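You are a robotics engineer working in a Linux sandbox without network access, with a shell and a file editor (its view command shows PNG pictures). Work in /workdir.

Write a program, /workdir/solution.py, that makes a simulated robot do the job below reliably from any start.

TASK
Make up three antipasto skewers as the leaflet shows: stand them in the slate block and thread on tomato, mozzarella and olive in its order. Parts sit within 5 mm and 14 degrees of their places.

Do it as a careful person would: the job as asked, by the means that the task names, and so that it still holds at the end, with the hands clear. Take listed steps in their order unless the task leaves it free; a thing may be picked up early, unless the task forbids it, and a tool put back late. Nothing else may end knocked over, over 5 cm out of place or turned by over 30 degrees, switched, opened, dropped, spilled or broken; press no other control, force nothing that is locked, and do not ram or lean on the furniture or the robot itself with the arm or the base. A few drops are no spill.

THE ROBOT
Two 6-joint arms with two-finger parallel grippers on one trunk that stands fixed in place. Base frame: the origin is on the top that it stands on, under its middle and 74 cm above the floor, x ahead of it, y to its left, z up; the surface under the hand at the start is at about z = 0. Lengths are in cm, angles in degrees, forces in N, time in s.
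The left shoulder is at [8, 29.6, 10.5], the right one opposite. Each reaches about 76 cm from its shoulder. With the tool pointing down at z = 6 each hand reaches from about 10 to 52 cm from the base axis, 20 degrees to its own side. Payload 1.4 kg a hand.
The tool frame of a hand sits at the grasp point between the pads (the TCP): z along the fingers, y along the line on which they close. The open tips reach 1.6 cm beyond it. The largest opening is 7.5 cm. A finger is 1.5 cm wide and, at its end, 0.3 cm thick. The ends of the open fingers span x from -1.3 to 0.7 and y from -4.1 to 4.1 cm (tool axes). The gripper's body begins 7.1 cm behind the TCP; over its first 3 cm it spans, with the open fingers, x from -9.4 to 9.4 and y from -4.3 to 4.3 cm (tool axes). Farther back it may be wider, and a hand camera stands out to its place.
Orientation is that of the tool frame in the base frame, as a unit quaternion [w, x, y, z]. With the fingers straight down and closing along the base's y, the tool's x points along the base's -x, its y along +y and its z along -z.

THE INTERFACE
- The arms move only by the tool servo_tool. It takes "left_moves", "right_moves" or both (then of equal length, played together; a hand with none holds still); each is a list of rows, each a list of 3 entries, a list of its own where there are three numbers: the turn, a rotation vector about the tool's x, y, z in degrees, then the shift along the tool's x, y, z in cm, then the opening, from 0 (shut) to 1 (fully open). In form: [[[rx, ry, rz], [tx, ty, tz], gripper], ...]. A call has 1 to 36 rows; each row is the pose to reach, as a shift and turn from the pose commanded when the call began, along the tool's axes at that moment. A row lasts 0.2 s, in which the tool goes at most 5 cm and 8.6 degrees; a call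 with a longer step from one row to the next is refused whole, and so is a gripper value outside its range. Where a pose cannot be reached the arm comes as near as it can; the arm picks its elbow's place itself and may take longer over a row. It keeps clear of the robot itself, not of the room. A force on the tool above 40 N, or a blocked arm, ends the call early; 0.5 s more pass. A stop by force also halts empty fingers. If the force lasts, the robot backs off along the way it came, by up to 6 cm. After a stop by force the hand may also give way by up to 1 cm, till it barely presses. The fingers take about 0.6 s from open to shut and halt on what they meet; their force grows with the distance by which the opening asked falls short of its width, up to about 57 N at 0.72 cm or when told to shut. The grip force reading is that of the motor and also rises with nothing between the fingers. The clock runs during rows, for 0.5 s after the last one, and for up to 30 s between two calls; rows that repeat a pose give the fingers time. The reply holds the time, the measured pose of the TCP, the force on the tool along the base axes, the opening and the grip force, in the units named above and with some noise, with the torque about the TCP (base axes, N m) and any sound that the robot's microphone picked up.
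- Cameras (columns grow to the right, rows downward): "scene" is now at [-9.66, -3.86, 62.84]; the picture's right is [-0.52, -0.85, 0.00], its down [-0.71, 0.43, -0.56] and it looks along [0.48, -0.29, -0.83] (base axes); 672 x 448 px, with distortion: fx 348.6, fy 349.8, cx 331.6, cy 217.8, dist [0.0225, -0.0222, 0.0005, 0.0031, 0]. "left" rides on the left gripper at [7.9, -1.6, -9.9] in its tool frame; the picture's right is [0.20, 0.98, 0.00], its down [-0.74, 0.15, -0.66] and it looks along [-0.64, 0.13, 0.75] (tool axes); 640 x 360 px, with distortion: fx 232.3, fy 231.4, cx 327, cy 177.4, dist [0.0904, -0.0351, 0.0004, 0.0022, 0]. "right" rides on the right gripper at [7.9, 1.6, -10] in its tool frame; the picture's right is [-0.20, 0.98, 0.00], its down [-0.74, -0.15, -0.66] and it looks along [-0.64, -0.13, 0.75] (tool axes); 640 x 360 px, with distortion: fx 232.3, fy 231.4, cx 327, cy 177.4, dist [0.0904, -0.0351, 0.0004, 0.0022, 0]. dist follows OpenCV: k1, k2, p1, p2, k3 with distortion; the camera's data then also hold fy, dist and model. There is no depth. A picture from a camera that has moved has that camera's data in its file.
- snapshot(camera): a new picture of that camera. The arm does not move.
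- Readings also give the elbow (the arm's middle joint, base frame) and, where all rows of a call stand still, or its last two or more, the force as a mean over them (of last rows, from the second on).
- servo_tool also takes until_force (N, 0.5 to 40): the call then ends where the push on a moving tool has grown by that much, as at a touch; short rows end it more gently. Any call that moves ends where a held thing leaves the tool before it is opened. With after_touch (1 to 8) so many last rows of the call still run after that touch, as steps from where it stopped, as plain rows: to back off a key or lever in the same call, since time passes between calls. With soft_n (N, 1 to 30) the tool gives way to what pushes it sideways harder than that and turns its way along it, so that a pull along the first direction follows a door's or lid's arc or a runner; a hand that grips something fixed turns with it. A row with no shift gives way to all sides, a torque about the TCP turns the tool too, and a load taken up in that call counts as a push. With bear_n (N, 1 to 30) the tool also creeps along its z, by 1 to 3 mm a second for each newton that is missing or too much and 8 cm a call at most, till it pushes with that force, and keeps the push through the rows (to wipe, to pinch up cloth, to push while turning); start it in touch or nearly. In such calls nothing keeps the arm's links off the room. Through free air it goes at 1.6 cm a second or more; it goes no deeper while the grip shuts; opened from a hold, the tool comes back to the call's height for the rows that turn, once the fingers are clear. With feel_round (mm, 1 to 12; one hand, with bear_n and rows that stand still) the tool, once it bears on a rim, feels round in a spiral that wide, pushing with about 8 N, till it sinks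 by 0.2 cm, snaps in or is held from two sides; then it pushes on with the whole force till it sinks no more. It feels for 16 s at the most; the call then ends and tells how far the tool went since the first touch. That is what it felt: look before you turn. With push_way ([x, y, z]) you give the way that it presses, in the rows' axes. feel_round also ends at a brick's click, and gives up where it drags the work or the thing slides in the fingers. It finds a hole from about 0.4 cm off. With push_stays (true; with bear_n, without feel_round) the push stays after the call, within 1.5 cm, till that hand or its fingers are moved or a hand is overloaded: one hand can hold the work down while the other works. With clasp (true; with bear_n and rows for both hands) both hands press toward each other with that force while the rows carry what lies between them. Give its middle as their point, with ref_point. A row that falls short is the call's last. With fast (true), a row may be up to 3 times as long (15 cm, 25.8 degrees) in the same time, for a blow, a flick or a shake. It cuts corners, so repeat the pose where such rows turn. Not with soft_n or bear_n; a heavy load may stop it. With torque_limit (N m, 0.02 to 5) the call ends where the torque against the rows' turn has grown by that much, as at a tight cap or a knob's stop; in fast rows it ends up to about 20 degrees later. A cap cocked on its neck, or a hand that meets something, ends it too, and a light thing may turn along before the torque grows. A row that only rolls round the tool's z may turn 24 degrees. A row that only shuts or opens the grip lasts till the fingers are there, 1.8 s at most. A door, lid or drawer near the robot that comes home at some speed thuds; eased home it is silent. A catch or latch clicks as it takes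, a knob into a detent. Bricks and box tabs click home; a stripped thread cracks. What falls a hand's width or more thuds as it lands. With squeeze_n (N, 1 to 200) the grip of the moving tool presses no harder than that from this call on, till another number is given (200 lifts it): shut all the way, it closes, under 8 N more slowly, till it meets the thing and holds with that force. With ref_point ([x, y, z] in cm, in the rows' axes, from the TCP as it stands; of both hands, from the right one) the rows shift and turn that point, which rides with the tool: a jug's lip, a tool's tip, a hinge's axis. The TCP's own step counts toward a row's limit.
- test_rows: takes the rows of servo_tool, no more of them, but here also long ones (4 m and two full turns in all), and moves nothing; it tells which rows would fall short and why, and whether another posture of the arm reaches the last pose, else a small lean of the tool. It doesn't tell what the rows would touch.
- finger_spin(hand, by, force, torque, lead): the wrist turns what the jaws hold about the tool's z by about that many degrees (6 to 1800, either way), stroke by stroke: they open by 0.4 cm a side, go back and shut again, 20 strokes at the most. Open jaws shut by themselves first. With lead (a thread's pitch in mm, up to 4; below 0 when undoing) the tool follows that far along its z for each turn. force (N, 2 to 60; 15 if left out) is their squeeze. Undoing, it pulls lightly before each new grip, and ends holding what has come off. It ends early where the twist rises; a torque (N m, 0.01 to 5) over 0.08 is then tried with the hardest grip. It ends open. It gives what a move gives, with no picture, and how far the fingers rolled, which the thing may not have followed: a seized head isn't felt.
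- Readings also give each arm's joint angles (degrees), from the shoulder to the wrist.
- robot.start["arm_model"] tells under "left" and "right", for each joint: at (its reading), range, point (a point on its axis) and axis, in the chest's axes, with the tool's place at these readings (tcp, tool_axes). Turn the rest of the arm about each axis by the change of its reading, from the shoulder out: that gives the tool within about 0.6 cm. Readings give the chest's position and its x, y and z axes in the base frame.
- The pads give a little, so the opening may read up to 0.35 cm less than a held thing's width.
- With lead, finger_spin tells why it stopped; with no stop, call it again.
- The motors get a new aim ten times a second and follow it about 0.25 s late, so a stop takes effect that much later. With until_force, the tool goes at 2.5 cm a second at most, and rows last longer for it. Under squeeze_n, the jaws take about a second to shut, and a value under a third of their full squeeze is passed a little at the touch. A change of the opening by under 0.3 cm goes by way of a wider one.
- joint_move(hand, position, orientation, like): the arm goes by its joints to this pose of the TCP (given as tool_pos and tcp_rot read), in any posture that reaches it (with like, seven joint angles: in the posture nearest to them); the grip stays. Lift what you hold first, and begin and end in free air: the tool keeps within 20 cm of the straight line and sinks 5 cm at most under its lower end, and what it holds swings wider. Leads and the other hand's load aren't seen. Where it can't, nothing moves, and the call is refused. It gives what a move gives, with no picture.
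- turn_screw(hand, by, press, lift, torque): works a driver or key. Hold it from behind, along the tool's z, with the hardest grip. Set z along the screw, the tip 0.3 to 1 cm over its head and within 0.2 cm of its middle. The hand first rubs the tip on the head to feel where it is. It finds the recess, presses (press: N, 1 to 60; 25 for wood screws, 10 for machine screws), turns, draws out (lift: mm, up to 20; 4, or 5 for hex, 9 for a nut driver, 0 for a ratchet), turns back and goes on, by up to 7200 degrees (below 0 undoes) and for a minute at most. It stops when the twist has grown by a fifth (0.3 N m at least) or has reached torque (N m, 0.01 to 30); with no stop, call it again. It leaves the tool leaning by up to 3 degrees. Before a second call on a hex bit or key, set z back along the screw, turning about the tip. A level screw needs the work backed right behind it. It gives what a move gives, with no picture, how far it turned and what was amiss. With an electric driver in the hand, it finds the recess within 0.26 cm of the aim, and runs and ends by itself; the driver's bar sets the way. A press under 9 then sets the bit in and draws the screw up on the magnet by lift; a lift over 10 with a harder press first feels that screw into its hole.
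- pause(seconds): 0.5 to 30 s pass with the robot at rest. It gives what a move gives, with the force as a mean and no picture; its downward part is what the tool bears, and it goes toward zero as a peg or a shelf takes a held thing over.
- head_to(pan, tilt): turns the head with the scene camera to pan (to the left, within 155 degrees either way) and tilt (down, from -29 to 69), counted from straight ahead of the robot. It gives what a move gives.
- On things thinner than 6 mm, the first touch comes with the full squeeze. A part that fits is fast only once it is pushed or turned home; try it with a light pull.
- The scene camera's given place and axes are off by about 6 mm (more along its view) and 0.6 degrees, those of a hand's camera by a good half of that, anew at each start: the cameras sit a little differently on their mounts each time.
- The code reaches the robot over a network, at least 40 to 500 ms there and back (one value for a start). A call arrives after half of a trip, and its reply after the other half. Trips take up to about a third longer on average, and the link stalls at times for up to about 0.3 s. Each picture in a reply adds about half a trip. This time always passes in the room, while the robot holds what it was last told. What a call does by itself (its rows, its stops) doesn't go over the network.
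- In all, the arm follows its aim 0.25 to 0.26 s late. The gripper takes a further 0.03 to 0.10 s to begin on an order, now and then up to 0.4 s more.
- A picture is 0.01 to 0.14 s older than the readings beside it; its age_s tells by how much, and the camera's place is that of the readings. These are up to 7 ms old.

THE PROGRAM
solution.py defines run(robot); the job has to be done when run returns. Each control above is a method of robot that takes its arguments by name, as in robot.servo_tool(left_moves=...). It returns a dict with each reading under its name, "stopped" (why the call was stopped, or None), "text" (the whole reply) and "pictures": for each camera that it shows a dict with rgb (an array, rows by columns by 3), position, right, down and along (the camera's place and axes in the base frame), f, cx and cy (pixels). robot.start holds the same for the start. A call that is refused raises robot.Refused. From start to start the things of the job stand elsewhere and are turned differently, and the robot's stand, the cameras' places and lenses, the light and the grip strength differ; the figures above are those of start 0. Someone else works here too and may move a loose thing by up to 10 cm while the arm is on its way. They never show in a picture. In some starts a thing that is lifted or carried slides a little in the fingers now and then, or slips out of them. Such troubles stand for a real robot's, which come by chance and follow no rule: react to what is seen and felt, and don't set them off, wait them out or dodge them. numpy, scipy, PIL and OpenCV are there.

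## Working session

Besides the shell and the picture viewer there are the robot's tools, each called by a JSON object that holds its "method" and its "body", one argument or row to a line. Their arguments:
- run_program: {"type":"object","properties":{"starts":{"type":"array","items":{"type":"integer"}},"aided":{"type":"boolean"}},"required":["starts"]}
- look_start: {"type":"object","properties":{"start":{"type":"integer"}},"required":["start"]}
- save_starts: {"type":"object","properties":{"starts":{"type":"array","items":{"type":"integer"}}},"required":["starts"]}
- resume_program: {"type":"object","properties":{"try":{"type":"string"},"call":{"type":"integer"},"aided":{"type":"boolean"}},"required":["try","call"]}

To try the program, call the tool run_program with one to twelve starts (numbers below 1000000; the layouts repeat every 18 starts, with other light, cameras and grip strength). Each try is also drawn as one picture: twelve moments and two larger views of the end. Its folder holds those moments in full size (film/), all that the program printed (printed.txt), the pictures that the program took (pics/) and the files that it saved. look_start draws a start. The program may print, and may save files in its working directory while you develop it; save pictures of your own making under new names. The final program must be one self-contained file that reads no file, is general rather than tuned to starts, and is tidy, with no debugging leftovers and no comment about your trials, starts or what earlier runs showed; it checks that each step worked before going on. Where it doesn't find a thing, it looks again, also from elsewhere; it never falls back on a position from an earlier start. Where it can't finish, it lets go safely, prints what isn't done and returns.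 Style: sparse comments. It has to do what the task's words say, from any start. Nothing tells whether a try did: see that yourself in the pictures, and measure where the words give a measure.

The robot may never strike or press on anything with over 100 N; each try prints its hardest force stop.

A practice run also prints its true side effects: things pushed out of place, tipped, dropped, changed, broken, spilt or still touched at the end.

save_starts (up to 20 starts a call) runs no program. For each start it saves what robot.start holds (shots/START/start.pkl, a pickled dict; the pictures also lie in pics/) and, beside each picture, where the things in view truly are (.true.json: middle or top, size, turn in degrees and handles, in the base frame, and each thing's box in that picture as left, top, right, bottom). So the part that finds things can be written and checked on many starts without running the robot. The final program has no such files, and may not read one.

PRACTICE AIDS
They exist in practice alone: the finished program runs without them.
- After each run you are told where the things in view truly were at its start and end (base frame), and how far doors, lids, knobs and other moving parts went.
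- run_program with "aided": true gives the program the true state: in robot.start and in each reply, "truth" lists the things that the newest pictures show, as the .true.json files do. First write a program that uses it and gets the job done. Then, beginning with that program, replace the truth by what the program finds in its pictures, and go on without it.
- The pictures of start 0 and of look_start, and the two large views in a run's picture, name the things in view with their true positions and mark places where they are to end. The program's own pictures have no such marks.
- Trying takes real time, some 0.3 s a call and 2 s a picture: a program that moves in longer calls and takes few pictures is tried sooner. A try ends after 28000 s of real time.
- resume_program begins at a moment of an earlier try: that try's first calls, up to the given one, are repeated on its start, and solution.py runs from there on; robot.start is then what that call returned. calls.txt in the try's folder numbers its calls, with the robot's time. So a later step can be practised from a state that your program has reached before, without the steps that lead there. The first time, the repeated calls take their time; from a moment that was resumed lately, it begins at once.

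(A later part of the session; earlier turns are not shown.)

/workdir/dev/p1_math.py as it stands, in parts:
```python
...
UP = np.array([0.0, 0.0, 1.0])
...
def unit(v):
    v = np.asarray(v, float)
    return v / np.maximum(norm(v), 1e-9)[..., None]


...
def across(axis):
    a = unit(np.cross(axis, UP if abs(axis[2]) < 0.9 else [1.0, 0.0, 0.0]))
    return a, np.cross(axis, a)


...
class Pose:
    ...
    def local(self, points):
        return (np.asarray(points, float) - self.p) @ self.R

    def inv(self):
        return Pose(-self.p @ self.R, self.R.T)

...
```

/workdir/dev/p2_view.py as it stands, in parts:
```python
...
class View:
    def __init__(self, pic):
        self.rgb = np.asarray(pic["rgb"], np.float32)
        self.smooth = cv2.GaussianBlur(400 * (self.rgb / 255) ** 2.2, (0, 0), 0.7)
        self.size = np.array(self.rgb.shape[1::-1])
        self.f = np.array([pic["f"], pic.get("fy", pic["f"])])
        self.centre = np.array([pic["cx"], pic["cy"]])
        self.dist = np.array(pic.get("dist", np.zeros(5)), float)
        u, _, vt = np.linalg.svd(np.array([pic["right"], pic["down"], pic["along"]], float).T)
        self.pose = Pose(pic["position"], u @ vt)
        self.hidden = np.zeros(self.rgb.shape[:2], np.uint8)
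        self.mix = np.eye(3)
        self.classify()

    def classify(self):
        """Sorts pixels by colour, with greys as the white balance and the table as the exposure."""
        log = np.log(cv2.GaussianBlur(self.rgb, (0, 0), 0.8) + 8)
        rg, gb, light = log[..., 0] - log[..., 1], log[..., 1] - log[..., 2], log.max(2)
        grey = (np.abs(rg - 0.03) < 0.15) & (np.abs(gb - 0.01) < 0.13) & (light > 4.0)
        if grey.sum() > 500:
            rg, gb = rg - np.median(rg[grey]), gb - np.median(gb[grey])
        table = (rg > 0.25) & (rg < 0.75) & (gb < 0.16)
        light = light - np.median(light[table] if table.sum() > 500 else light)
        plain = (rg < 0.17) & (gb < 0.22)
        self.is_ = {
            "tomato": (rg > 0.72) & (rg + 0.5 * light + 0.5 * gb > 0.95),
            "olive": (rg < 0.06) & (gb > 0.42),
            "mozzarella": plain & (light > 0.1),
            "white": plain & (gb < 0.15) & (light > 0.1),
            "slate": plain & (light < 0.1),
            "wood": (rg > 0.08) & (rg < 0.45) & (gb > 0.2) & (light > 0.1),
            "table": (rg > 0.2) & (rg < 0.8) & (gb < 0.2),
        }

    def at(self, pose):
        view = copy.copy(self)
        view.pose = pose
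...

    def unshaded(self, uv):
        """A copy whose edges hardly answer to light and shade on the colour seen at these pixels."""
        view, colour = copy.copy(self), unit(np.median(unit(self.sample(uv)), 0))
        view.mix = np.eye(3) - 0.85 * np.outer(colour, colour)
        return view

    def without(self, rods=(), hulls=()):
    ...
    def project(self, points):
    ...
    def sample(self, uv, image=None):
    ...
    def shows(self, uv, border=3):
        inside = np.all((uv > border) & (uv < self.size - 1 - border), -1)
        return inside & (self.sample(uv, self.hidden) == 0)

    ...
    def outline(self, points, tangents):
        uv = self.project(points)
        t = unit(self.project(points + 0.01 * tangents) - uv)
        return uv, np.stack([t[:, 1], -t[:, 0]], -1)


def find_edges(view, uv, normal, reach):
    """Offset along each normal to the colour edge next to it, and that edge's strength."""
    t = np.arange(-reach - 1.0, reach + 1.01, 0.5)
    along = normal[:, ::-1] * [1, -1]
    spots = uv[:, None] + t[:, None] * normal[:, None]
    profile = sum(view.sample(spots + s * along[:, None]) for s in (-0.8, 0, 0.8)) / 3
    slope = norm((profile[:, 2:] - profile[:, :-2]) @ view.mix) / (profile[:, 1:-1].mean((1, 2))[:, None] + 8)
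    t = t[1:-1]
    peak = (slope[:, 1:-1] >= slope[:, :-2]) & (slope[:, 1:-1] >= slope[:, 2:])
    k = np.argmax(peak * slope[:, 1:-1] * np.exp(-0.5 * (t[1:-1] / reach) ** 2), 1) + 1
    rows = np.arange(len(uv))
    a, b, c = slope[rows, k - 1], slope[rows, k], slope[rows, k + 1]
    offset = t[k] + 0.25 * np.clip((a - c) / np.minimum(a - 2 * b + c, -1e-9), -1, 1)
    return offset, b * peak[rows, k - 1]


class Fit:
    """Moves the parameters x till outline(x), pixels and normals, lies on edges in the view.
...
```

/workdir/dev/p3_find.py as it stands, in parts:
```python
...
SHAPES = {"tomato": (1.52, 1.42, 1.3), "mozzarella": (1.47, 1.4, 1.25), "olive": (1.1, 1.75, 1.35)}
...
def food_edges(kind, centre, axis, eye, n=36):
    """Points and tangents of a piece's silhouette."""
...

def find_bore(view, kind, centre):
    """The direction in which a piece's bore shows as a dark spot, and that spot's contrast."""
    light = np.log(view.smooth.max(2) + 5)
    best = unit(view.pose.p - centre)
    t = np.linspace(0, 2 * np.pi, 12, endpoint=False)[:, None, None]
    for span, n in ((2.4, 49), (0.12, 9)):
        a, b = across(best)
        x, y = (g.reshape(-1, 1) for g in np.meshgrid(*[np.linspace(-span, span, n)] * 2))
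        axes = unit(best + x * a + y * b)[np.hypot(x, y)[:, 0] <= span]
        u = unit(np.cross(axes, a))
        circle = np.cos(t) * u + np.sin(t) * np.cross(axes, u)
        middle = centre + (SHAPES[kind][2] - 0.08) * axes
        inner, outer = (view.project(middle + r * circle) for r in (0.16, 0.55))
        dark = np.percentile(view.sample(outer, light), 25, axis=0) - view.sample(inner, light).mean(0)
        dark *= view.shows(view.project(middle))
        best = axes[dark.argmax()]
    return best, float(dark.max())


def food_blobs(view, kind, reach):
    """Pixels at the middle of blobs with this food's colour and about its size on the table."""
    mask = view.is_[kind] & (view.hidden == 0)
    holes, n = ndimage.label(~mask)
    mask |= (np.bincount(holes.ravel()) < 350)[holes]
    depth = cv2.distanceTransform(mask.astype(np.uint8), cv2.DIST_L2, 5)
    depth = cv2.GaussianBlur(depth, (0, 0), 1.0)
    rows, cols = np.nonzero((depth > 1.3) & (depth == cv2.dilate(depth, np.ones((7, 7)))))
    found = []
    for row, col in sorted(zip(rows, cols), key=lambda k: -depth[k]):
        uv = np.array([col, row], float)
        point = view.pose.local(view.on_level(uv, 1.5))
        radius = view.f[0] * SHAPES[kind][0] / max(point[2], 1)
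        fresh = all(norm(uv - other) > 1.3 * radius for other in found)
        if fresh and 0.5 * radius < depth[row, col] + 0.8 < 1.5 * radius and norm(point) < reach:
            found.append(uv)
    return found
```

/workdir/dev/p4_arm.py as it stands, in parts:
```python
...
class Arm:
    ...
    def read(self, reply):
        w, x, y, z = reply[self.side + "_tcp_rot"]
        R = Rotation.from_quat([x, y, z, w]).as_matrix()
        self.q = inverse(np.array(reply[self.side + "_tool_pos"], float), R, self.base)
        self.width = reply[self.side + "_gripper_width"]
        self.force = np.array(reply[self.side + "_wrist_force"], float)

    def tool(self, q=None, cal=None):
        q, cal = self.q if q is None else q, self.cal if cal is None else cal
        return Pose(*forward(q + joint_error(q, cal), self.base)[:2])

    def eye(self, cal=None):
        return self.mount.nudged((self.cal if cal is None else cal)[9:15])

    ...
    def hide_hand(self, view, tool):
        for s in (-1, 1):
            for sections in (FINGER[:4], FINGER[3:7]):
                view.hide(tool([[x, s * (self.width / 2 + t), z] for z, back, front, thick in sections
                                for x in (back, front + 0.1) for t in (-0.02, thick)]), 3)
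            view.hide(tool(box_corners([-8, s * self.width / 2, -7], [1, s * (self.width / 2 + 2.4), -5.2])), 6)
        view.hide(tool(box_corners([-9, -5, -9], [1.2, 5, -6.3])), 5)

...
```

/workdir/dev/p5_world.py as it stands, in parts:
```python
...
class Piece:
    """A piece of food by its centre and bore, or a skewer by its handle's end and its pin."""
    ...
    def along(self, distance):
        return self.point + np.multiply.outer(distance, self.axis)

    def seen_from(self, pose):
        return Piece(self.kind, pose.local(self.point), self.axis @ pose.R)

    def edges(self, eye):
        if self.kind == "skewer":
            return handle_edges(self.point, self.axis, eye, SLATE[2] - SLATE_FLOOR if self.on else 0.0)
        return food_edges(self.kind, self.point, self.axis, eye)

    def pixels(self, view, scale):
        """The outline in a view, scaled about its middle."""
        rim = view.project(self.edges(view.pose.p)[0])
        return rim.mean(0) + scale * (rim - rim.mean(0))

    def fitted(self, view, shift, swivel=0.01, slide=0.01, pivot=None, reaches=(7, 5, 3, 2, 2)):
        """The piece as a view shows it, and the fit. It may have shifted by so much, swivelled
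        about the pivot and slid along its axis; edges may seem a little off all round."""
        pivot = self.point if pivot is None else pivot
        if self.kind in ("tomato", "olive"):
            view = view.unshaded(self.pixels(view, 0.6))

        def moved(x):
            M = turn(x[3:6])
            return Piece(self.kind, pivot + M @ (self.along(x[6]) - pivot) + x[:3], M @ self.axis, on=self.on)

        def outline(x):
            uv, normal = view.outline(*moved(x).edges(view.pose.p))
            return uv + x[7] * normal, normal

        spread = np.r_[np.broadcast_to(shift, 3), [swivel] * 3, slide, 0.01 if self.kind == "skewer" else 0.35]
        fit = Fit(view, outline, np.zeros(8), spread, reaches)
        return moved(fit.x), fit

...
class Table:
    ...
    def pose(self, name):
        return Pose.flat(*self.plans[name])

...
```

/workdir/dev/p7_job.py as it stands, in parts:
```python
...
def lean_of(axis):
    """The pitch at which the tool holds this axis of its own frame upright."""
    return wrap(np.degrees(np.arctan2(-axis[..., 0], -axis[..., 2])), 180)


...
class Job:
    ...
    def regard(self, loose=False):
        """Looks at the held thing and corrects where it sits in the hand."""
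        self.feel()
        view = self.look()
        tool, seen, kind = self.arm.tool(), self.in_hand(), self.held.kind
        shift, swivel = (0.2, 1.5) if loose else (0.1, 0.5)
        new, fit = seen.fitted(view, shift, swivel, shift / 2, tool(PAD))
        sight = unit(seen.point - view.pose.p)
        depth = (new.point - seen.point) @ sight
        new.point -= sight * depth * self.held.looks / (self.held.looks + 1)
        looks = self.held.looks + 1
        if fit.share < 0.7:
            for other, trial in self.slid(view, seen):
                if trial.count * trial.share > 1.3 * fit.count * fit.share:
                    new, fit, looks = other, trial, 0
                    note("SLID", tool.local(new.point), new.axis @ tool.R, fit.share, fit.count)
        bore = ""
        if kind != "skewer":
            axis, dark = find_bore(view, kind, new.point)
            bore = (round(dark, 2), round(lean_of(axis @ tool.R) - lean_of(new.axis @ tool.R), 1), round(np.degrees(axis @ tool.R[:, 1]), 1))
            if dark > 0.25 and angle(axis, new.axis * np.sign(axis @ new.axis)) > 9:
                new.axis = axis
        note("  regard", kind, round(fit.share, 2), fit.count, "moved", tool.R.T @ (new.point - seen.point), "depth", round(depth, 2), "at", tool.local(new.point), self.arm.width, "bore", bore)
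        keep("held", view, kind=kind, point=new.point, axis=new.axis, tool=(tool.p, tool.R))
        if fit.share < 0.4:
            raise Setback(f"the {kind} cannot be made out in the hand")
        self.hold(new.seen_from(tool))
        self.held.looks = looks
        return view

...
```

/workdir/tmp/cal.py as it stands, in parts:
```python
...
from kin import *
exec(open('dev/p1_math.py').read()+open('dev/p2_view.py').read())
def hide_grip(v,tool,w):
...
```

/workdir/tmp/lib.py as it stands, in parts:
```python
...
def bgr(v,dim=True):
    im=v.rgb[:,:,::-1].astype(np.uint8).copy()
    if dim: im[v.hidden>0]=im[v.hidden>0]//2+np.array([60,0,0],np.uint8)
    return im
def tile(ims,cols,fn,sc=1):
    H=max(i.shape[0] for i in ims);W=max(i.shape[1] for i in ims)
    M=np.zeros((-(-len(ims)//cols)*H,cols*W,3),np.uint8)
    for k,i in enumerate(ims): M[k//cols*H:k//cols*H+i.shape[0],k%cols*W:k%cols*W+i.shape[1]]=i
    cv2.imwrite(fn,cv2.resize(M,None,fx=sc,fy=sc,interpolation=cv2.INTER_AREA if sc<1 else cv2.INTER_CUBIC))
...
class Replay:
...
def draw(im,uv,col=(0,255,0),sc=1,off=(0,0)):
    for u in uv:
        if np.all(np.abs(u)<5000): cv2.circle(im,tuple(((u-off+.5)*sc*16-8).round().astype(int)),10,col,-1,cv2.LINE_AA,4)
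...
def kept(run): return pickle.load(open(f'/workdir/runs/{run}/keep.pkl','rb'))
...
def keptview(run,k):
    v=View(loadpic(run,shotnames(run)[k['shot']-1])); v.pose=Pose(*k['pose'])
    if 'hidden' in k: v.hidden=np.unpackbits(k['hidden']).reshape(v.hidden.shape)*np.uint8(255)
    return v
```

View /workdir/tmp/a.png

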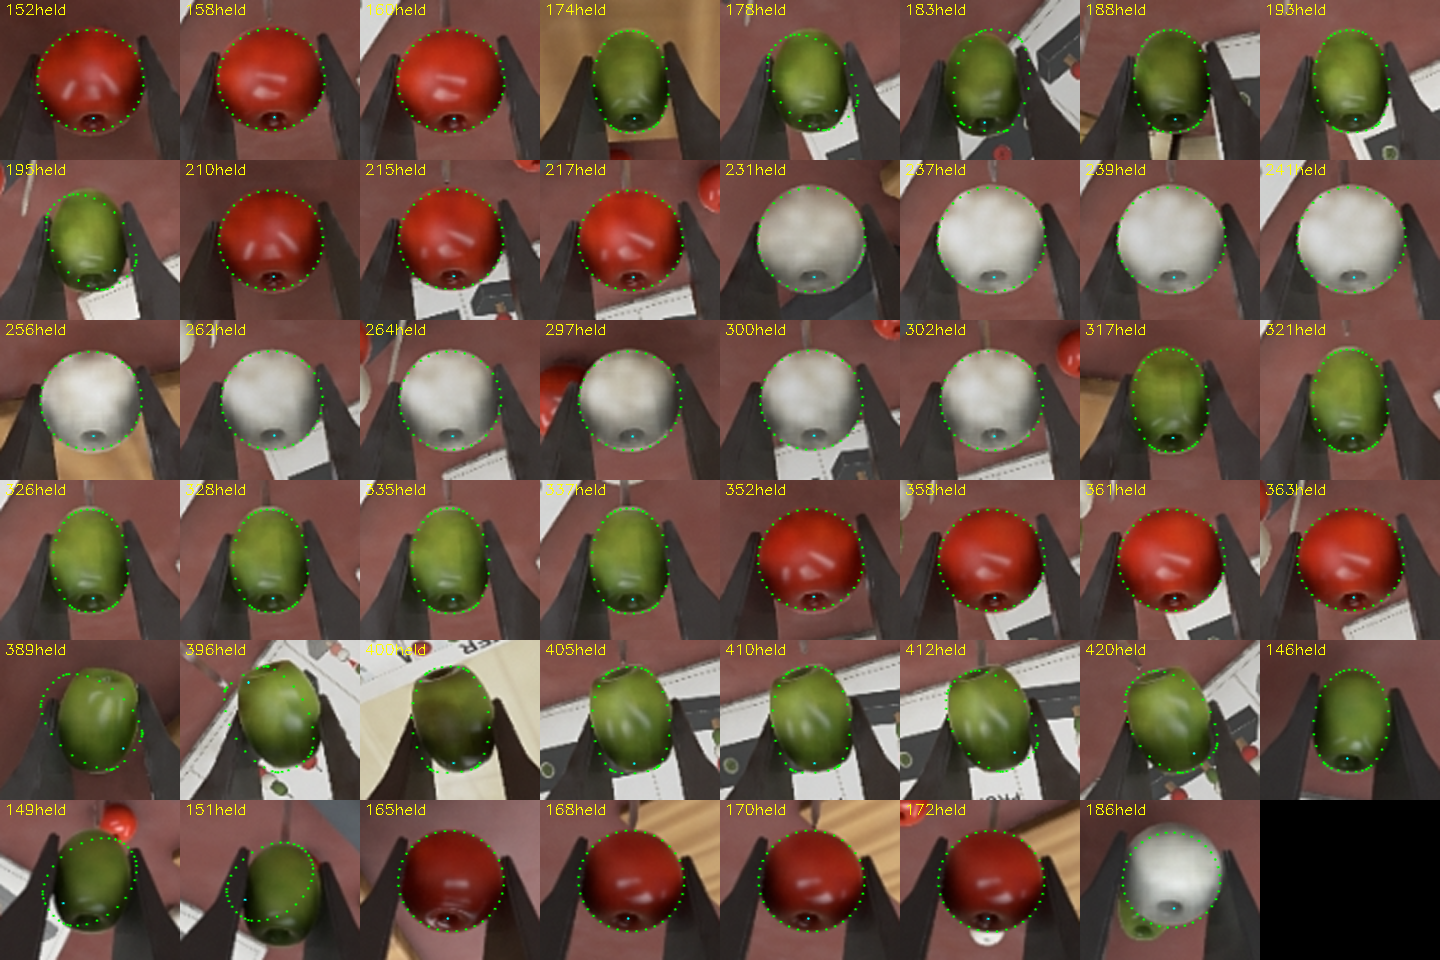

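```bash
cd /workdir; grep -v "audit\|sight" runs/015_start0/out.txt | awk '($1>=108 && $1<=130) || ($1>=244 && $1<=258)|| ($1>=306 && $1<=335)' | cut -c1-210; sed -n 250,256p runs/015_start0/calls.txt;  grep -v "audit\|sight" runs/015_start2/out.txt | awk '($1>=367 && $1<=391)' | cut -c1-210
```

```text
109   regard tomato 1.0 18 moved [ 0.    0.   -0.07] depth -0.12 at [ 0.01 -0.01  0.49] 3.0 bore (0.63, 2.5, -3.8)
109 align [ 0.06 -0.03  0.05] ('TRUE off', array([-0.08, -0.12,  2.1 ]), 'err', array([ 0.14,  0.1 , -0.05]), 0)
111   regard tomato 1.0 18 moved [ 0.01  0.02 -0.04] depth -0.12 at [0.02 0.02 0.45] 3.0 bore (0.57, 2.4, -5.9)
111 onto None -2.471481812517979 [ 1.5 -0.8  1.5] (array([ 41.7, -32.5,  13.3]), 1)
112 lowered None 8.56183938960904 [ 1.  -0.6  1.1]
115 there tomato 34 0.94 True [ 0.01  0.09 -0.09] (array([ 41.6, -32.4,   5.9]), 0)
115 PLACED tomato 0 True
115   grasp olive [ 10.15 -16.     1.35] room 2.12 lean 20.0 yaw -30.0 2.04
115   grasp olive [ 20.   -23.17   1.33] room 1.19 lean 20.0 yaw -30.0 2.03
115   grasp olive [ 31.29 -12.17   2.52] room 2.28 lean 20.0 yaw 0.0 2.16
117 examine olive True [ 32.22 -12.01   1.28] [-0.   -0.05  1.  ] 1.39 (array([ 32. , -12.2,   1.4]), 0)
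117   grasp olive [ 32.22 -12.01   1.28] room -1.89 lean -45.0 yaw -100.0 -9.0
117   any grasp -0.4242314448771496 25.0 -8.07423144487715
117 SETBACK there is no room to grasp the olive
125   grasp olive [ 10.23 -15.96   1.33] room 2.16 lean 20.0 yaw -30.0 2.04
125   grasp olive [ 20.   -23.19   1.33] room 1.23 lean 20.0 yaw -30.0 2.04
125   grasp olive [ 32.22 -12.01   1.28] room -1.89 lean -45.0 yaw -100.0 -9.0
127 examine olive True [  9.88 -15.84   1.35] [0. 0. 1.] 1.49 (array([  9.6, -16. ,   1.4]), 0)
127   grasp olive [  9.88 -15.84   1.35] room 2.27 lean 20.0 yaw -30.0 2.04
129       searched slate 120 73 [-0.    0.    0.01]
129       searched holder 46 10 [-0.  0. -0.]
129 hover True [  9.97 -15.6    1.41] (array([  9.6, -16. ,   1.4]), 0)
244 lowered None 8.842028319665562 [1.8 0.3 1.6]
247 there mozzarella 36 1.0 True [0.14 0.05 0.19] (array([ 31.2, -21.8,   8.5]), 0)
247 PLACED mozzarella 2 True
247   grasp olive [ 20.03 -23.04   1.43] room 1.48 lean 20.0 yaw 40.0 2.0
247   grasp olive [ 32.24 -11.86   1.35] room 1.19 lean 20.0 yaw -80.0 1.83
249 examine olive True [ 20.01 -23.1    1.39] [ 0.01 -0.    1.  ] 1.79 (array([ 19.8, -23.2,   1.4]), 0)
249   grasp olive [ 20.01 -23.1    1.39] room 1.46 lean 20.0 yaw 40.0 2.0
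251 hover True [ 20.03 -23.11   1.41] (array([ 19.8, -23.2,   1.4]), 0)
253 hover True [ 19.99 -22.93   1.28] (array([ 19.8, -23.2,   1.4]), 0)
254 SETBACK the hand was stopped before the olive: fell short
306 lowered None 11.196388568938092 [2.7 0.4 2. ]
309 there tomato 35 0.97 True [ 0.11  0.08 -0.01] (array([ 36.5, -27.1,  11.1]), 0)
309 PLACED tomato 1 True
309   grasp olive [ 19.99 -22.93   1.28] room 1.49 lean 20.0 yaw 40.0 2.0
311 examine olive True [ 19.99 -23.11   1.34] [-0.03  0.    1.  ] 1.51 (array([ 19.8, -23.2,   1.4]), 0)
311   grasp olive [ 19.99 -23.11   1.34] room 1.46 lean 20.0 yaw 40.0 2.0
313 hover True [ 20.02 -23.14   1.38] (array([ 19.8, -23.2,   1.4]), 0)
315 hover True [ 20.02 -23.05   1.32] (array([ 19.8, -23.2,   1.4]), 0)
316 SETBACK the hand was stopped before the olive: fell short
325   grasp olive [ 20.02 -23.05   1.32] room 1.48 lean 20.0 yaw 40.0 2.0
327 examine olive True [ 20.   -23.14   1.34] [-0.  0.  1.] 1.64 (array([ 19.8, -23.2,   1.4]), 0)
327   grasp olive [ 20.   -23.14   1.34] room 1.46 lean 20.0 yaw 40.0 2.0
329 hover True [ 19.99 -23.13   1.39] (array([ 19.8, -23.2,   1.4]), 0)
331 hover True [ 20.   -23.     1.27] (array([ 19.8, -23.2,   1.4]), 0)
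332 SETBACK the hand was stopped before the olive: fell short
250 449.6 s servo_tool
251 449.8 s snapshot
252 451.5 s servo_tool
253 451.6 s snapshot
254 452.8 s servo_tool
255 453.8 s joint_move
256 454.8 s servo_tool
367 there tomato 8 0.22 False [-0.2   0.13 -0.18] (array([ 41.8, -32.5,   5.9]), 0)
367 PLACED tomato 1 False
367   grasp olive [ 36.27 -10.29   0.88] room 1.08 lean 10.0 yaw -10.0 1.88
367   grasp olive [ 33.37 -24.54   4.08] room -1.67 lean -45.0 yaw -100.0 -9.0
367   grasp olive [ 31.8  -12.02   2.24] room 1.35 lean 20.0 yaw 0.0 2.16
369 SETBACK the olive is no longer where it was
377   grasp olive [ 36.27 -10.29   0.88] room 1.08 lean 10.0 yaw 0.0 1.92
377   grasp olive [ 33.37 -24.54   4.08] room -1.67 lean -45.0 yaw -100.0 -9.0
379 examine olive True [ 36.45 -10.5    0.91] [ 0.65 -0.16  0.75] 0.07 (array([ 35.9, -10.7,   1.1]), 94)
381 examine olive True [ 36.4  -10.98   1.46] [ 0.12 -0.97 -0.22] 0.36 (array([ 35.9, -10.7,   1.1]), 94)
381   grasp olive [ 36.4  -10.98   1.46] room -2.35 lean 45.0 yaw -115.0 -9.0
381   any grasp 2.1832413242723114 80.0 0.9395451571003657
383 hover True [ 36.02 -10.21   1.25] (array([ 35.9, -10.7,   1.1]), 94)
385 hover True [ 36.13 -10.31   0.89] (array([ 35.9, -10.7,   1.1]), 94)
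389 SLID [ 0.14 -0.16  0.43] [0.98 0.01 0.18] 0.8421052631578947 16
389   regard olive 0.84 16 moved [ 0.24 -0.13 -0.39] depth 0.18 at [ 0.14 -0.16  0.43] 2.3 bore (0.29, -47.8, 37.2)
389 SETBACK there is no room to put the olive down
```

```bash
cd /workdir; python3 - <<'E'
def sub(f,a,b,n=1):
    s=open(f).read(); assert s.count(a)>=1,(f,a); open(f,'w').write(s.replace(a,b,n))
f='dev/p2_view.py'
sub(f,'        self.mix = np.eye(3)\n','        self.mix, self.inside = np.eye(3), None\n')
sub(f,'''            "white": plain''','''            "skewer": (rg > 0.05) & (rg < 0.65) & (gb > 0.2),
            "white": plain''')
sub(f,'''    def unshaded(self, uv):
        """A copy whose edges hardly answer to light and shade on the colour seen at these pixels."""
        view, colour = copy.copy(self), unit(np.median(unit(self.sample(uv)), 0))
        view.mix = np.eye(3) - 0.85 * np.outer(colour, colour)
        return view
''','''    def unmasked(self):
        view = copy.copy(self)
        view.hidden = np.zeros_like(self.hidden)
        return view

    def seeking(self, kind, uv):
        """A copy that favours the rim of a thing of this kind, seen at these pixels, over its shading."""
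        view = copy.copy(self)
        view.inside = self.is_[kind].astype(np.float32)
        if kind in ("tomato", "olive"):
            colour = unit(np.median(unit(self.sample(uv)), 0))
            view.mix = np.eye(3) - 0.85 * np.outer(colour, colour)
        return view
''')
sub(f,'''    k = np.argmax(peak * slope[:, 1:-1] * np.exp(-0.5 * (t[1:-1] / reach) ** 2), 1) + 1
''','''    strength = peak * slope[:, 1:-1]
    if view.inside is not None:
        deep, inner, outer = (view.sample(spots[:, 2:-2] + s * normal[:, None], view.inside) for s in (-2.5, -1.5, 2.5))
        strength = strength * (0.15 + 0.85 * np.maximum(deep, inner)) * (1 - 0.9 * outer)
    k = np.argmax(strength * np.exp(-0.5 * (t[1:-1] / reach) ** 2), 1) + 1
''')
sub(f,'return offset, b * peak[rows, k - 1]','return offset, strength[rows, k - 1]')
f='dev/p5_world.py'
sub(f,'''        if self.kind in ("tomato", "olive"):
            view = view.unshaded(self.pixels(view, 0.6))
''','''        view = view.seeking(self.kind, self.pixels(view, 0.6))
''')
sub(f,'''            return uv + x[7] * normal, normal
''','''            normal *= np.sign(np.sum(normal * (uv - uv.mean(0)), 1))[:, None]
            return uv + x[7] * normal, normal
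''')
f='dev/p3_find.py'
s=open(f).read(); a=s.index('def find_bore'); b=s.index('def food_blobs')
s=s[:a]+'''def find_bore(view, piece, near=None):
    """The direction in which a piece's bore shows as a dark pit, and that pit's contrast.
    With near, only directions close to that one are tried."""
    rim = piece.pixels(view, 1.04)
    body = cv2.fillConvexPoly(np.zeros_like(view.hidden), cv2.convexHull(rim.round().astype(np.int32)), 1)
    light = view.smooth.max(2) - (piece.kind != "mozzarella") * view.smooth.min(2)
    light = np.log(np.minimum(light, np.percentile(view.sample(piece.pixels(view, 0.5), light), 80)) + 4) * body
    size = 2 * int(0.6 * view.f[0] / max(view.pose.local(piece.point)[2], 8)) + 1
    pits = cv2.morphologyEx(light, cv2.MORPH_BLACKHAT, cv2.getStructuringElement(cv2.MORPH_ELLIPSE, (size, size))) * body
    best = unit(view.pose.p - piece.point) if near is None else near
    t = np.linspace(0, 2 * np.pi, 8, endpoint=False)[:, None, None]
    for span, n in ((3.0 if near is None else 0.2, 61), (0.08, 9)):
        a, b = across(best)
        x, y = (g.reshape(-1, 1) for g in np.meshgrid(*[np.linspace(-span, span, n)] * 2))
        axes = unit(best + x * a + y * b)[np.hypot(x, y)[:, 0] <= span]
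        u = unit(np.cross(axes, a))
        circle = np.cos(t) * u + np.sin(t) * np.cross(axes, u)
        middle = piece.point + (SHAPES[piece.kind][2] - 0.08) * axes
        dark = sum(view.sample(view.project(middle + r * circle), pits).mean(0) for r in (0.1, 0.25)) / 2
        dark *= view.shows(view.project(middle))
        best = axes[dark.argmax()]
    return best, float(dark.max())


'''+s[b:]
open(f,'w').write(s)
E
cat > tmp/u5.py <<'E'
from lib import *
# refit kept views
runs=sys.argv[1].split(','); tags=sys.argv[2].split(','); kinds=sys.argv[3].split(','); lo,hi,st=[int(a) for a in sys.argv[4].split(':')]
W,H,sc,cols=90,80,2,8; ims=[]
for run in runs:
  for k in [k for k in kept(run) if k['tag'] in tags and k['kind'] in kinds and lo<=k['n']<=hi][::st]:
    v=keptview(run,k).unmasked(); p=Piece(k['kind'],k['point'],k['axis'],on=k.get('on'))
    new,fit=p.fitted(v,.2,1.5,.1)
    txt=''
    if p.kind!='skewer':
        ax,d=find_bore(v,new); txt='%.2f'%d
    c=v.project(p.along(1.7 if p.kind=='skewer' else 0)).round().astype(int); o=np.clip(c-[W//2,H//2],0,[640-W,360-H])
    im=cv2.resize(bgr(v)[o[1]:o[1]+H,o[0]:o[0]+W],None,fx=sc,fy=sc,interpolation=cv2.INTER_CUBIC)
    draw(im,v.project(new.edges(v.pose.p)[0]),sc=sc,off=o)
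    if p.kind!='skewer': draw(im,v.project(new.point+ax*np.array([[SHAPES[p.kind][2]-.08]])),(255,255,0),sc=sc,off=o)
    cv2.putText(im,'%d %.2f %s'%(k['n'],fit.share,txt),(4,14),0,.45,(0,255,255),1); ims.append(im)
tile(ims,cols,'tmp/a.png')
E
PYTHONPATH=$PYTHONPATH:tmp python3 tmp/u5.py 015_start2,015_start6 held tomato,olive,mozzarella,skewer 60:420:1
```

```text
(no output)
```

View /workdir/tmp/a.png

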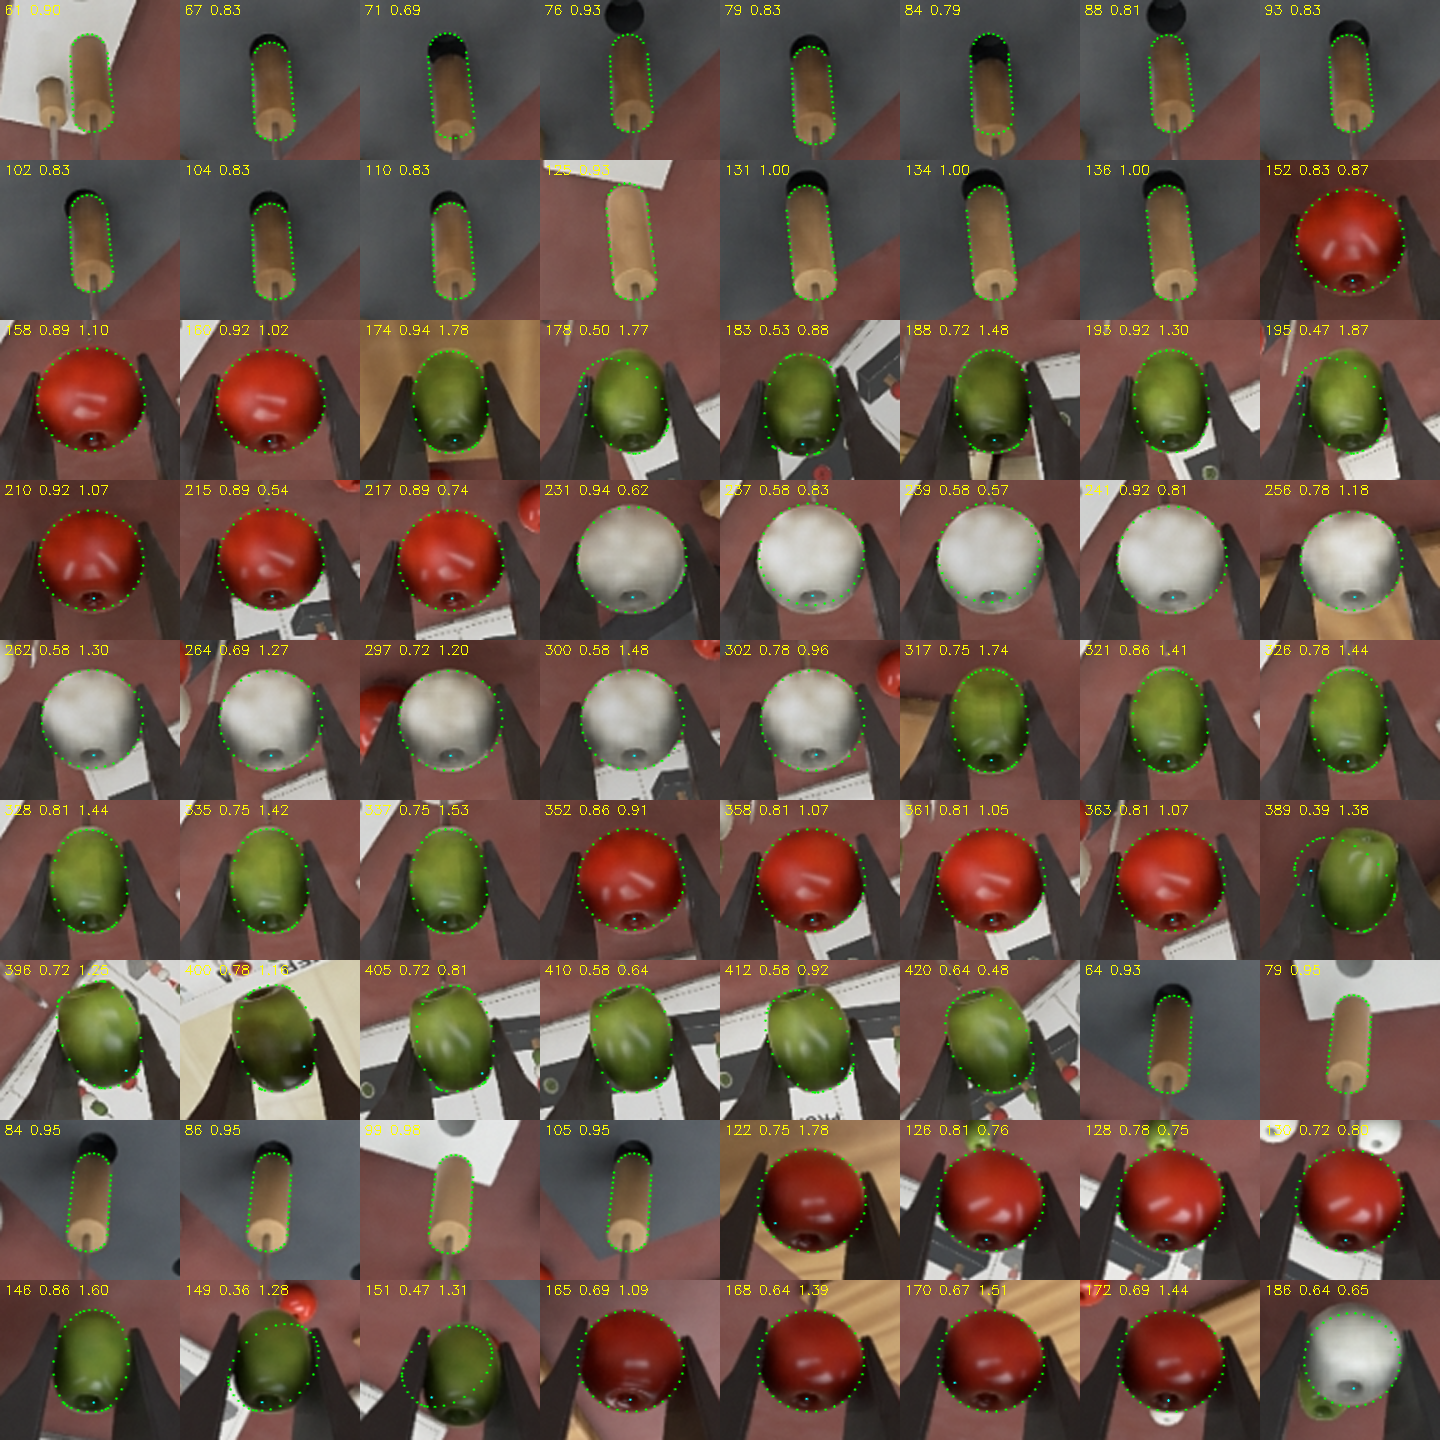

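```bash
cd /workdir; python3 - <<'E'
def sub(f,a,b,n=1):
    s=open(f).read(); assert s.count(a)>=1,(f,a); open(f,'w').write(s.replace(a,b,n))
f='dev/p2_view.py'
sub(f,'''            "table": (rg > 0.2) & (rg < 0.8) & (gb < 0.2),
        }
''','''            "table": (rg > 0.2) & (rg < 0.8) & (gb < 0.2),
        }
        self.may_be = {"tomato": rg > 0.68, "olive": (rg < 0.12) & (gb > 0.25), "skewer": self.is_["skewer"],
                       "mozzarella": (rg < 0.25) & (gb < 0.3) & (light > -0.5)}
''')
sub(f,'self.mix, self.inside = np.eye(3), None','self.mix, self.sides = np.eye(3), None')
sub(f,'view.inside = self.is_[kind].astype(np.float32)','view.sides = self.may_be[kind].astype(np.float32), self.is_[kind].astype(np.float32)')
sub(f,'''    if view.inside is not None:
        deep, inner, outer = (view.sample(spots[:, 2:-2] + s * normal[:, None], view.inside) for s in (-2.5, -1.5, 2.5))
''','''    if view.sides:
        deep, inner, outer = (view.sample(spots[:, 2:-2] + s * normal[:, None], view.sides[s > 0]) for s in (-2.5, -1.5, 2.5))
''')
f='dev/p3_find.py'
sub(f,'''    rim = piece.pixels(view, 1.04)
    body = cv2.fillConvexPoly(np.zeros_like(view.hidden), cv2.convexHull(rim.round().astype(np.int32)), 1)
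''','''    rim = cv2.convexHull(piece.pixels(view, 1.0).round().astype(np.int32))
    body = cv2.fillConvexPoly(np.zeros_like(view.hidden), rim, 1) * (view.hidden == 0)
''')
sub(f,'''        dark *= view.shows(view.project(middle))
''','')
E
cat > tmp/u5.py <<'E'
from lib import *
# track held things through kept views
runs=sys.argv[1].split(','); kinds=sys.argv[2].split(','); lo,hi,st=[int(a) for a in sys.argv[3].split(':')]
W,H,sc,cols=90,80,2,8; ims=[]
for run in runs:
  r=Replay(run); arm=Arm(r,'left' if r.num%18 in (5,6,17) else 'right'); held=None; last=None
  for k in [k for k in kept(run) if lo<=k['n']<=hi]:
    if k['tag']!='held': held=None; continue
    if k['kind'] not in kinds: continue
    v=keptview(run,k); tool=Pose(*k['tool']); first=held is None
    if 'hidden' not in k: arm.width=.2 if k['kind']=='skewer' else 2*SHAPES[k['kind']][0]-.05; arm.hide_hand(v,tool)
    p=Piece(k['kind'],k['point'],k['axis']) if first else held.seen_from(tool.inv())
    if first and p.kind!='skewer' and k['n']!=389: p.axis=UP
    new,fit=p.fitted(v,.2,1.5,.1) if first else p.fitted(v,.1,.5,.05,reaches=(4,3,2,2))
    held=new.seen_from(tool); txt=''
    if p.kind!='skewer':
        ax,d=find_bore(v,new); txt='%.2f'%d; print(k['n'],p.kind,held.point,round(fit.x[7],2),round(lean_of(ax@tool.R)-lean_of(held.axis),1),round(np.degrees(ax@tool.R[:,1]-held.axis[1]),1),txt)
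    c=v.project(p.along(1.7 if p.kind=='skewer' else 0)).round().astype(int); o=np.clip(c-[W//2,H//2],0,[640-W,360-H])
    im=cv2.resize(bgr(v)[o[1]:o[1]+H,o[0]:o[0]+W],None,fx=sc,fy=sc,interpolation=cv2.INTER_CUBIC)
    draw(im,v.project(new.edges(v.pose.p)[0]),sc=sc,off=o)
    if p.kind!='skewer': draw(im,v.project(new.point+ax*np.array([[SHAPES[p.kind][2]-.08]])),(255,255,0),sc=sc,off=o)
    cv2.putText(im,'%d %.2f %s'%(k['n'],fit.share,txt),(4,14),0,.45,(0,255,255),1); ims.append(im)
tile(ims[::st],cols,'tmp/a.png')
E
PYTHONPATH=$PYTHONPATH:tmp python3 tmp/u5.py 015_start2,015_start6 tomato,olive,mozzarella 60:400:1
```

```text
152 tomato [ 0.02 -0.04  0.33] 0.17 5.8 -1.9 0.84
158 tomato [ 0.03 -0.    0.26] 0.38 4.5 -5.2 1.01
160 tomato [ 0.06 -0.    0.24] 0.2 4.6 -6.4 0.97
174 olive [-0.24 -0.06  0.85] -0.05 6.0 0.1 1.77
178 olive [-0.23 -0.04  0.83] 0.17 5.3 -9.5 0.92
183 olive [-0.22 -0.06  0.87] -0.14 6.3 -4.1 0.87
188 olive [-0.22  0.01  0.92] -0.14 8.1 -3.2 1.37
193 olive [-0.22 -0.01  0.88] 0.21 4.3 -6.9 0.91
195 olive [-0.21 -0.    0.87] 0.18 7.3 -4.1 0.96
210 tomato [-0.05  0.01  0.76] 0.06 5.1 -1.0 1.03
215 tomato [-0.04  0.01  0.68] 0.43 0.6 -1.9 0.55
217 tomato [-0.02 -0.    0.69] 0.03 3.9 -2.3 0.73
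231 mozzarella [ 0.63  0.07 -0.09] 0.43 -2.2 -1.9 0.61
237 mozzarella [ 0.66  0.08 -0.15] 0.37 -2.5 -0.1 0.87
239 mozzarella [ 0.69  0.09 -0.19] 0.28 -2.5 -0.3 0.84
241 mozzarella [ 0.71  0.09 -0.22] 0.19 -2.6 -0.6 0.79
256 mozzarella [0.1  0.09 0.61] 0.29 0.0 0.7 1.16
262 mozzarella [0.11 0.08 0.58] 0.19 -1.1 0.2 1.26
264 mozzarella [0.12 0.1  0.52] 0.31 -2.6 -2.1 1.26
297 mozzarella [0.16 0.11 0.47] 0.28 -1.8 -1.1 1.20
300 mozzarella [0.18 0.1  0.48] 0.02 0.2 1.0 1.33
302 mozzarella [0.19 0.11 0.44] 0.2 -2.6 2.7 0.96
317 olive [-0.19 -0.02  0.71] 0.0 5.9 -0.4 1.48
321 olive [-0.2  -0.01  0.69] 0.11 8.9 4.4 1.15
326 olive [-0.2  -0.02  0.69] 0.06 7.9 2.0 1.16
328 olive [-0.2  -0.02  0.69] 0.04 7.7 2.9 1.17
335 olive [-0.2  -0.01  0.68] 0.06 9.3 7.2 0.88
337 olive [-0.2  -0.02  0.68] 0.01 5.4 -5.5 1.22
352 tomato [-0.09  0.03  0.34] 0.14 7.0 -0.5 0.88
358 tomato [-0.06  0.06  0.26] 0.47 3.9 -1.8 1.00
361 tomato [-0.02  0.07  0.21] 0.37 2.6 -2.1 0.97
363 tomato [-0.    0.04  0.21] 0.04 5.5 -0.8 1.06
389 olive [ 0.26 -0.24  0.36] 0.21 9.8 -6.2 0.20
396 olive [ 0.39 -0.37  0.42] 0.08 10.7 0.8 0.98
400 olive [ 0.47 -0.31  0.58] -0.43 -12.4 -24.1 0.46
122 tomato [0.17 0.05 0.34] 0.22 1.9 6.4 1.71
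126 tomato [0.18 0.06 0.38] -0.13 4.6 -0.7 0.74
128 tomato [0.17 0.07 0.4 ] -0.12 4.6 -0.8 0.72
130 tomato [0.2  0.09 0.32] 0.39 2.2 -2.5 0.75
146 olive [-0.19  0.11  0.78] 0.03 10.3 8.0 1.08
149 olive [-0.18  0.1   0.76] 0.18 10.4 2.4 1.42
151 olive [-0.17  0.06  0.71] 0.24 5.8 6.1 1.27
165 tomato [0.15 0.02 0.54] 0.2 2.3 4.5 1.06
168 tomato [0.16 0.02 0.53] 0.06 2.2 -1.1 1.27
170 tomato [0.17 0.02 0.52] 0.06 2.6 -0.6 1.18
172 tomato [0.16 0.02 0.52] 0.01 5.0 1.7 1.19
186 mozzarella [-0.57  0.18  1.21] -0.41 -8.6 5.1 0.65
```

View /workdir/tmp/a.png

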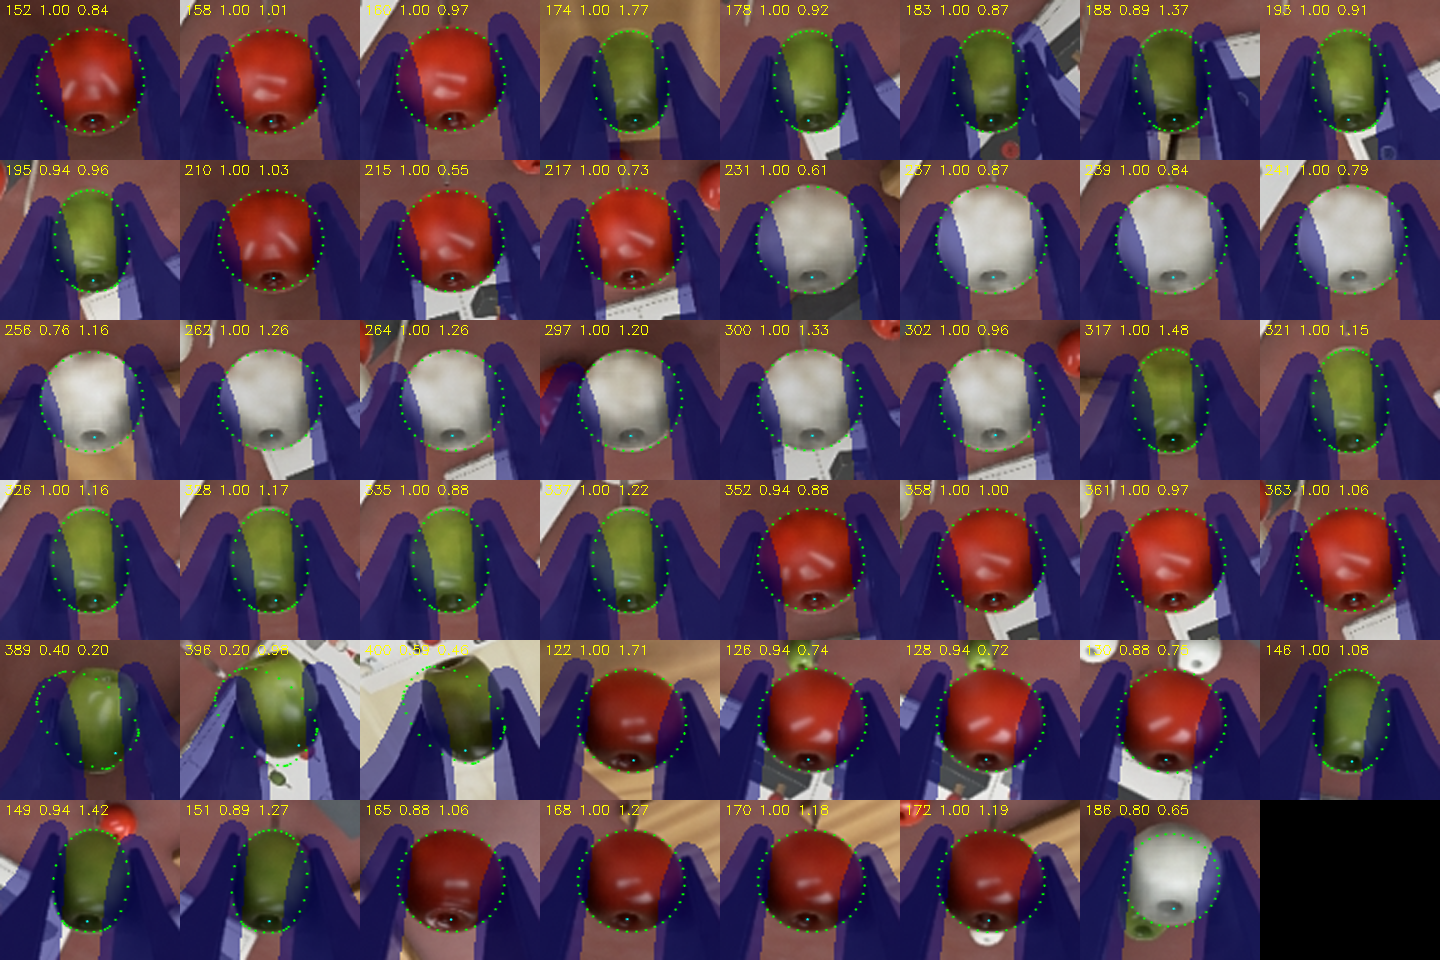

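```bash
cd /workdir; sed -i 's/        if kind in ("tomato", "olive"):\n//' dev/p2_view.py; python3 - <<'E'
def sub(f,a,b,n=1):
    s=open(f).read(); assert s.count(a)>=1,(f,a); open(f,'w').write(s.replace(a,b,n))
sub('/workdir/dev/p2_view.py','''        if kind in ("tomato", "olive"):
''','''        if kind != "skewer":
''')
E
cat > tmp/u6.py <<'E'
from lib import *
import lib
R={}
for run in sorted(os.path.basename(d) for p in sys.argv[1].split(',') for d in glob.glob('runs/%s_*'%p)):
  r=Replay(run); arm=Arm(r,'left' if r.num%18 in (5,6,17) else 'right'); prior=None
  for k in kept(run):
    if k['tag']=='hover': prior=k
    if k['tag']!='held' or k['kind']=='skewer' or not 15.8<k['point'][2]<17 or prior is None: continue
    T=[t for t in k['truth'] if k['kind'] in t['name'] and t['centre'][2]>15]
    if not T or T[0]['tilt'] not in range(6) and T[0]['tilt']<174: continue
    v=keptview(run,k); tool=Pose(*k['tool'])
    if 'hidden' not in k: arm.width=2*SHAPES[k['kind']][0]-.05; arm.hide_hand(v,tool)
    true=np.array(T[0]['centre']); p=Piece(k['kind'],k['point'],UP)
    new,fit=p.fitted(v,.1,.5,.05,reaches=(4,3,2,2))
    # free size fit
    vv=v.seeking(p.kind,new.pixels(v,.6))
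    def out(x):
        uv,n=vv.outline(*food_edges(p.kind,new.point+x,UP,v.pose.p)); return uv,n*np.sign(np.sum(n*(uv-uv.mean(0)),1))[:,None]
    f=Fit(vv,out,np.zeros(3),[1,1,1],(3,2,2)); s=unit(p.point-v.pose.p)
    # true depth from height alone and from position
    dz=(true[2]-p.point[2])/s[2]
    R.setdefault(p.kind,[]).append([(new.point+f.x-p.point)@s-dz,-dz,f.share])
    print(run,k['n'],p.kind,np.array(R[p.kind][-1]),p.point-true)
    prior=None
for k,X in R.items(): X=np.array(X); print(k,len(X),'size err, used err',X.mean(0),X.std(0))
E
PYTHONPATH=$PYTHONPATH:tmp python3 tmp/u6.py 015
```

```text
015_start0 109 tomato [-0.33  0.08  0.94] [ 0.36  0.08 -0.05]
015_start0 140 olive [0.51 0.45 1.  ] [ 0.57  0.14 -0.25]
015_start0 166 tomato [-0.46  0.03  0.94] [ 0.39  0.12 -0.01]
015_start0 187 mozzarella [-0.27 -0.23  0.82] [0.08 0.15 0.13]
015_start0 214 mozzarella [-0.45 -0.28  0.76] [0.08 0.09 0.18]
015_start0 241 mozzarella [-0.63 -0.43  1.  ] [0.01 0.06 0.27]
015_start0 278 olive [0.52 0.07 1.  ] [ 0.17  0.16 -0.04]
015_start0 300 tomato [-0.19 -0.05  1.  ] [ 0.18 -0.01  0.03]
015_start2 158 tomato [-0.26  0.13  1.  ] [ 0.44  0.16 -0.07]
015_start2 178 olive [0.15 0.18 1.  ] [ 0.61  0.26 -0.1 ]
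015_start2 215 tomato [-0.58 -0.24  1.  ] [0.35 0.12 0.13]
015_start2 237 mozzarella [-0.47 -0.14  1.  ] [0.27 0.31 0.08]
015_start2 262 mozzarella [-0.45 -0.3   0.67] [0.09 0.31 0.17]
015_start2 300 mozzarella [-0.05 -0.54  0.56] [0.01 0.15 0.31]
015_start2 321 olive [0.57 0.59 1.  ] [ 0.74  0.17 -0.32]
015_start2 358 tomato [-0.45 -0.04  1.  ] [0.3  0.27 0.02]
015_start6 126 tomato [-0.26 -0.22  0.94] [-0.44  0.1   0.12]
015_start6 149 olive [0.17 0.28 0.94] [-0.18  0.13 -0.15]
015_start6 168 tomato [-0.43 -0.25  1.  ] [-0.64  0.05  0.14]
015_start9 95 tomato [-0.21 -0.17  1.  ] [ 1.26 -0.16  0.09]
015_start9 122 olive [0.17 0.15 1.  ] [ 1.35 -0.28 -0.08]
015_start9 146 tomato [-0.16 -0.11  1.  ] [ 1.08 -0.18  0.06]
015_start9 168 mozzarella [-0.52 -0.52  0.94] [ 1.01 -0.08  0.27]
015_start9 190 mozzarella [-0.52 -0.4   0.62] [ 1.03 -0.17  0.24]
015_start9 213 mozzarella [-0.73 -0.32  0.81] [ 0.98 -0.13  0.17]
015_start9 236 olive [0.41 0.2  1.  ] [ 1.53 -0.14 -0.1 ]
015_start9 257 tomato [-0.28 -0.09  1.  ] [ 1.31 -0.08  0.05]
015_start9 277 olive [0.38 0.39 0.94] [ 1.81 -0.19 -0.21]
tomato 11 size err, used err [-0.33 -0.08  0.98] [0.13 0.12 0.03]
olive 8 size err, used err [0.36 0.29 0.98] [0.16 0.17 0.03]
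mozzarella 9 size err, used err [-0.45 -0.35  0.8 ] [0.19 0.12 0.15]
```

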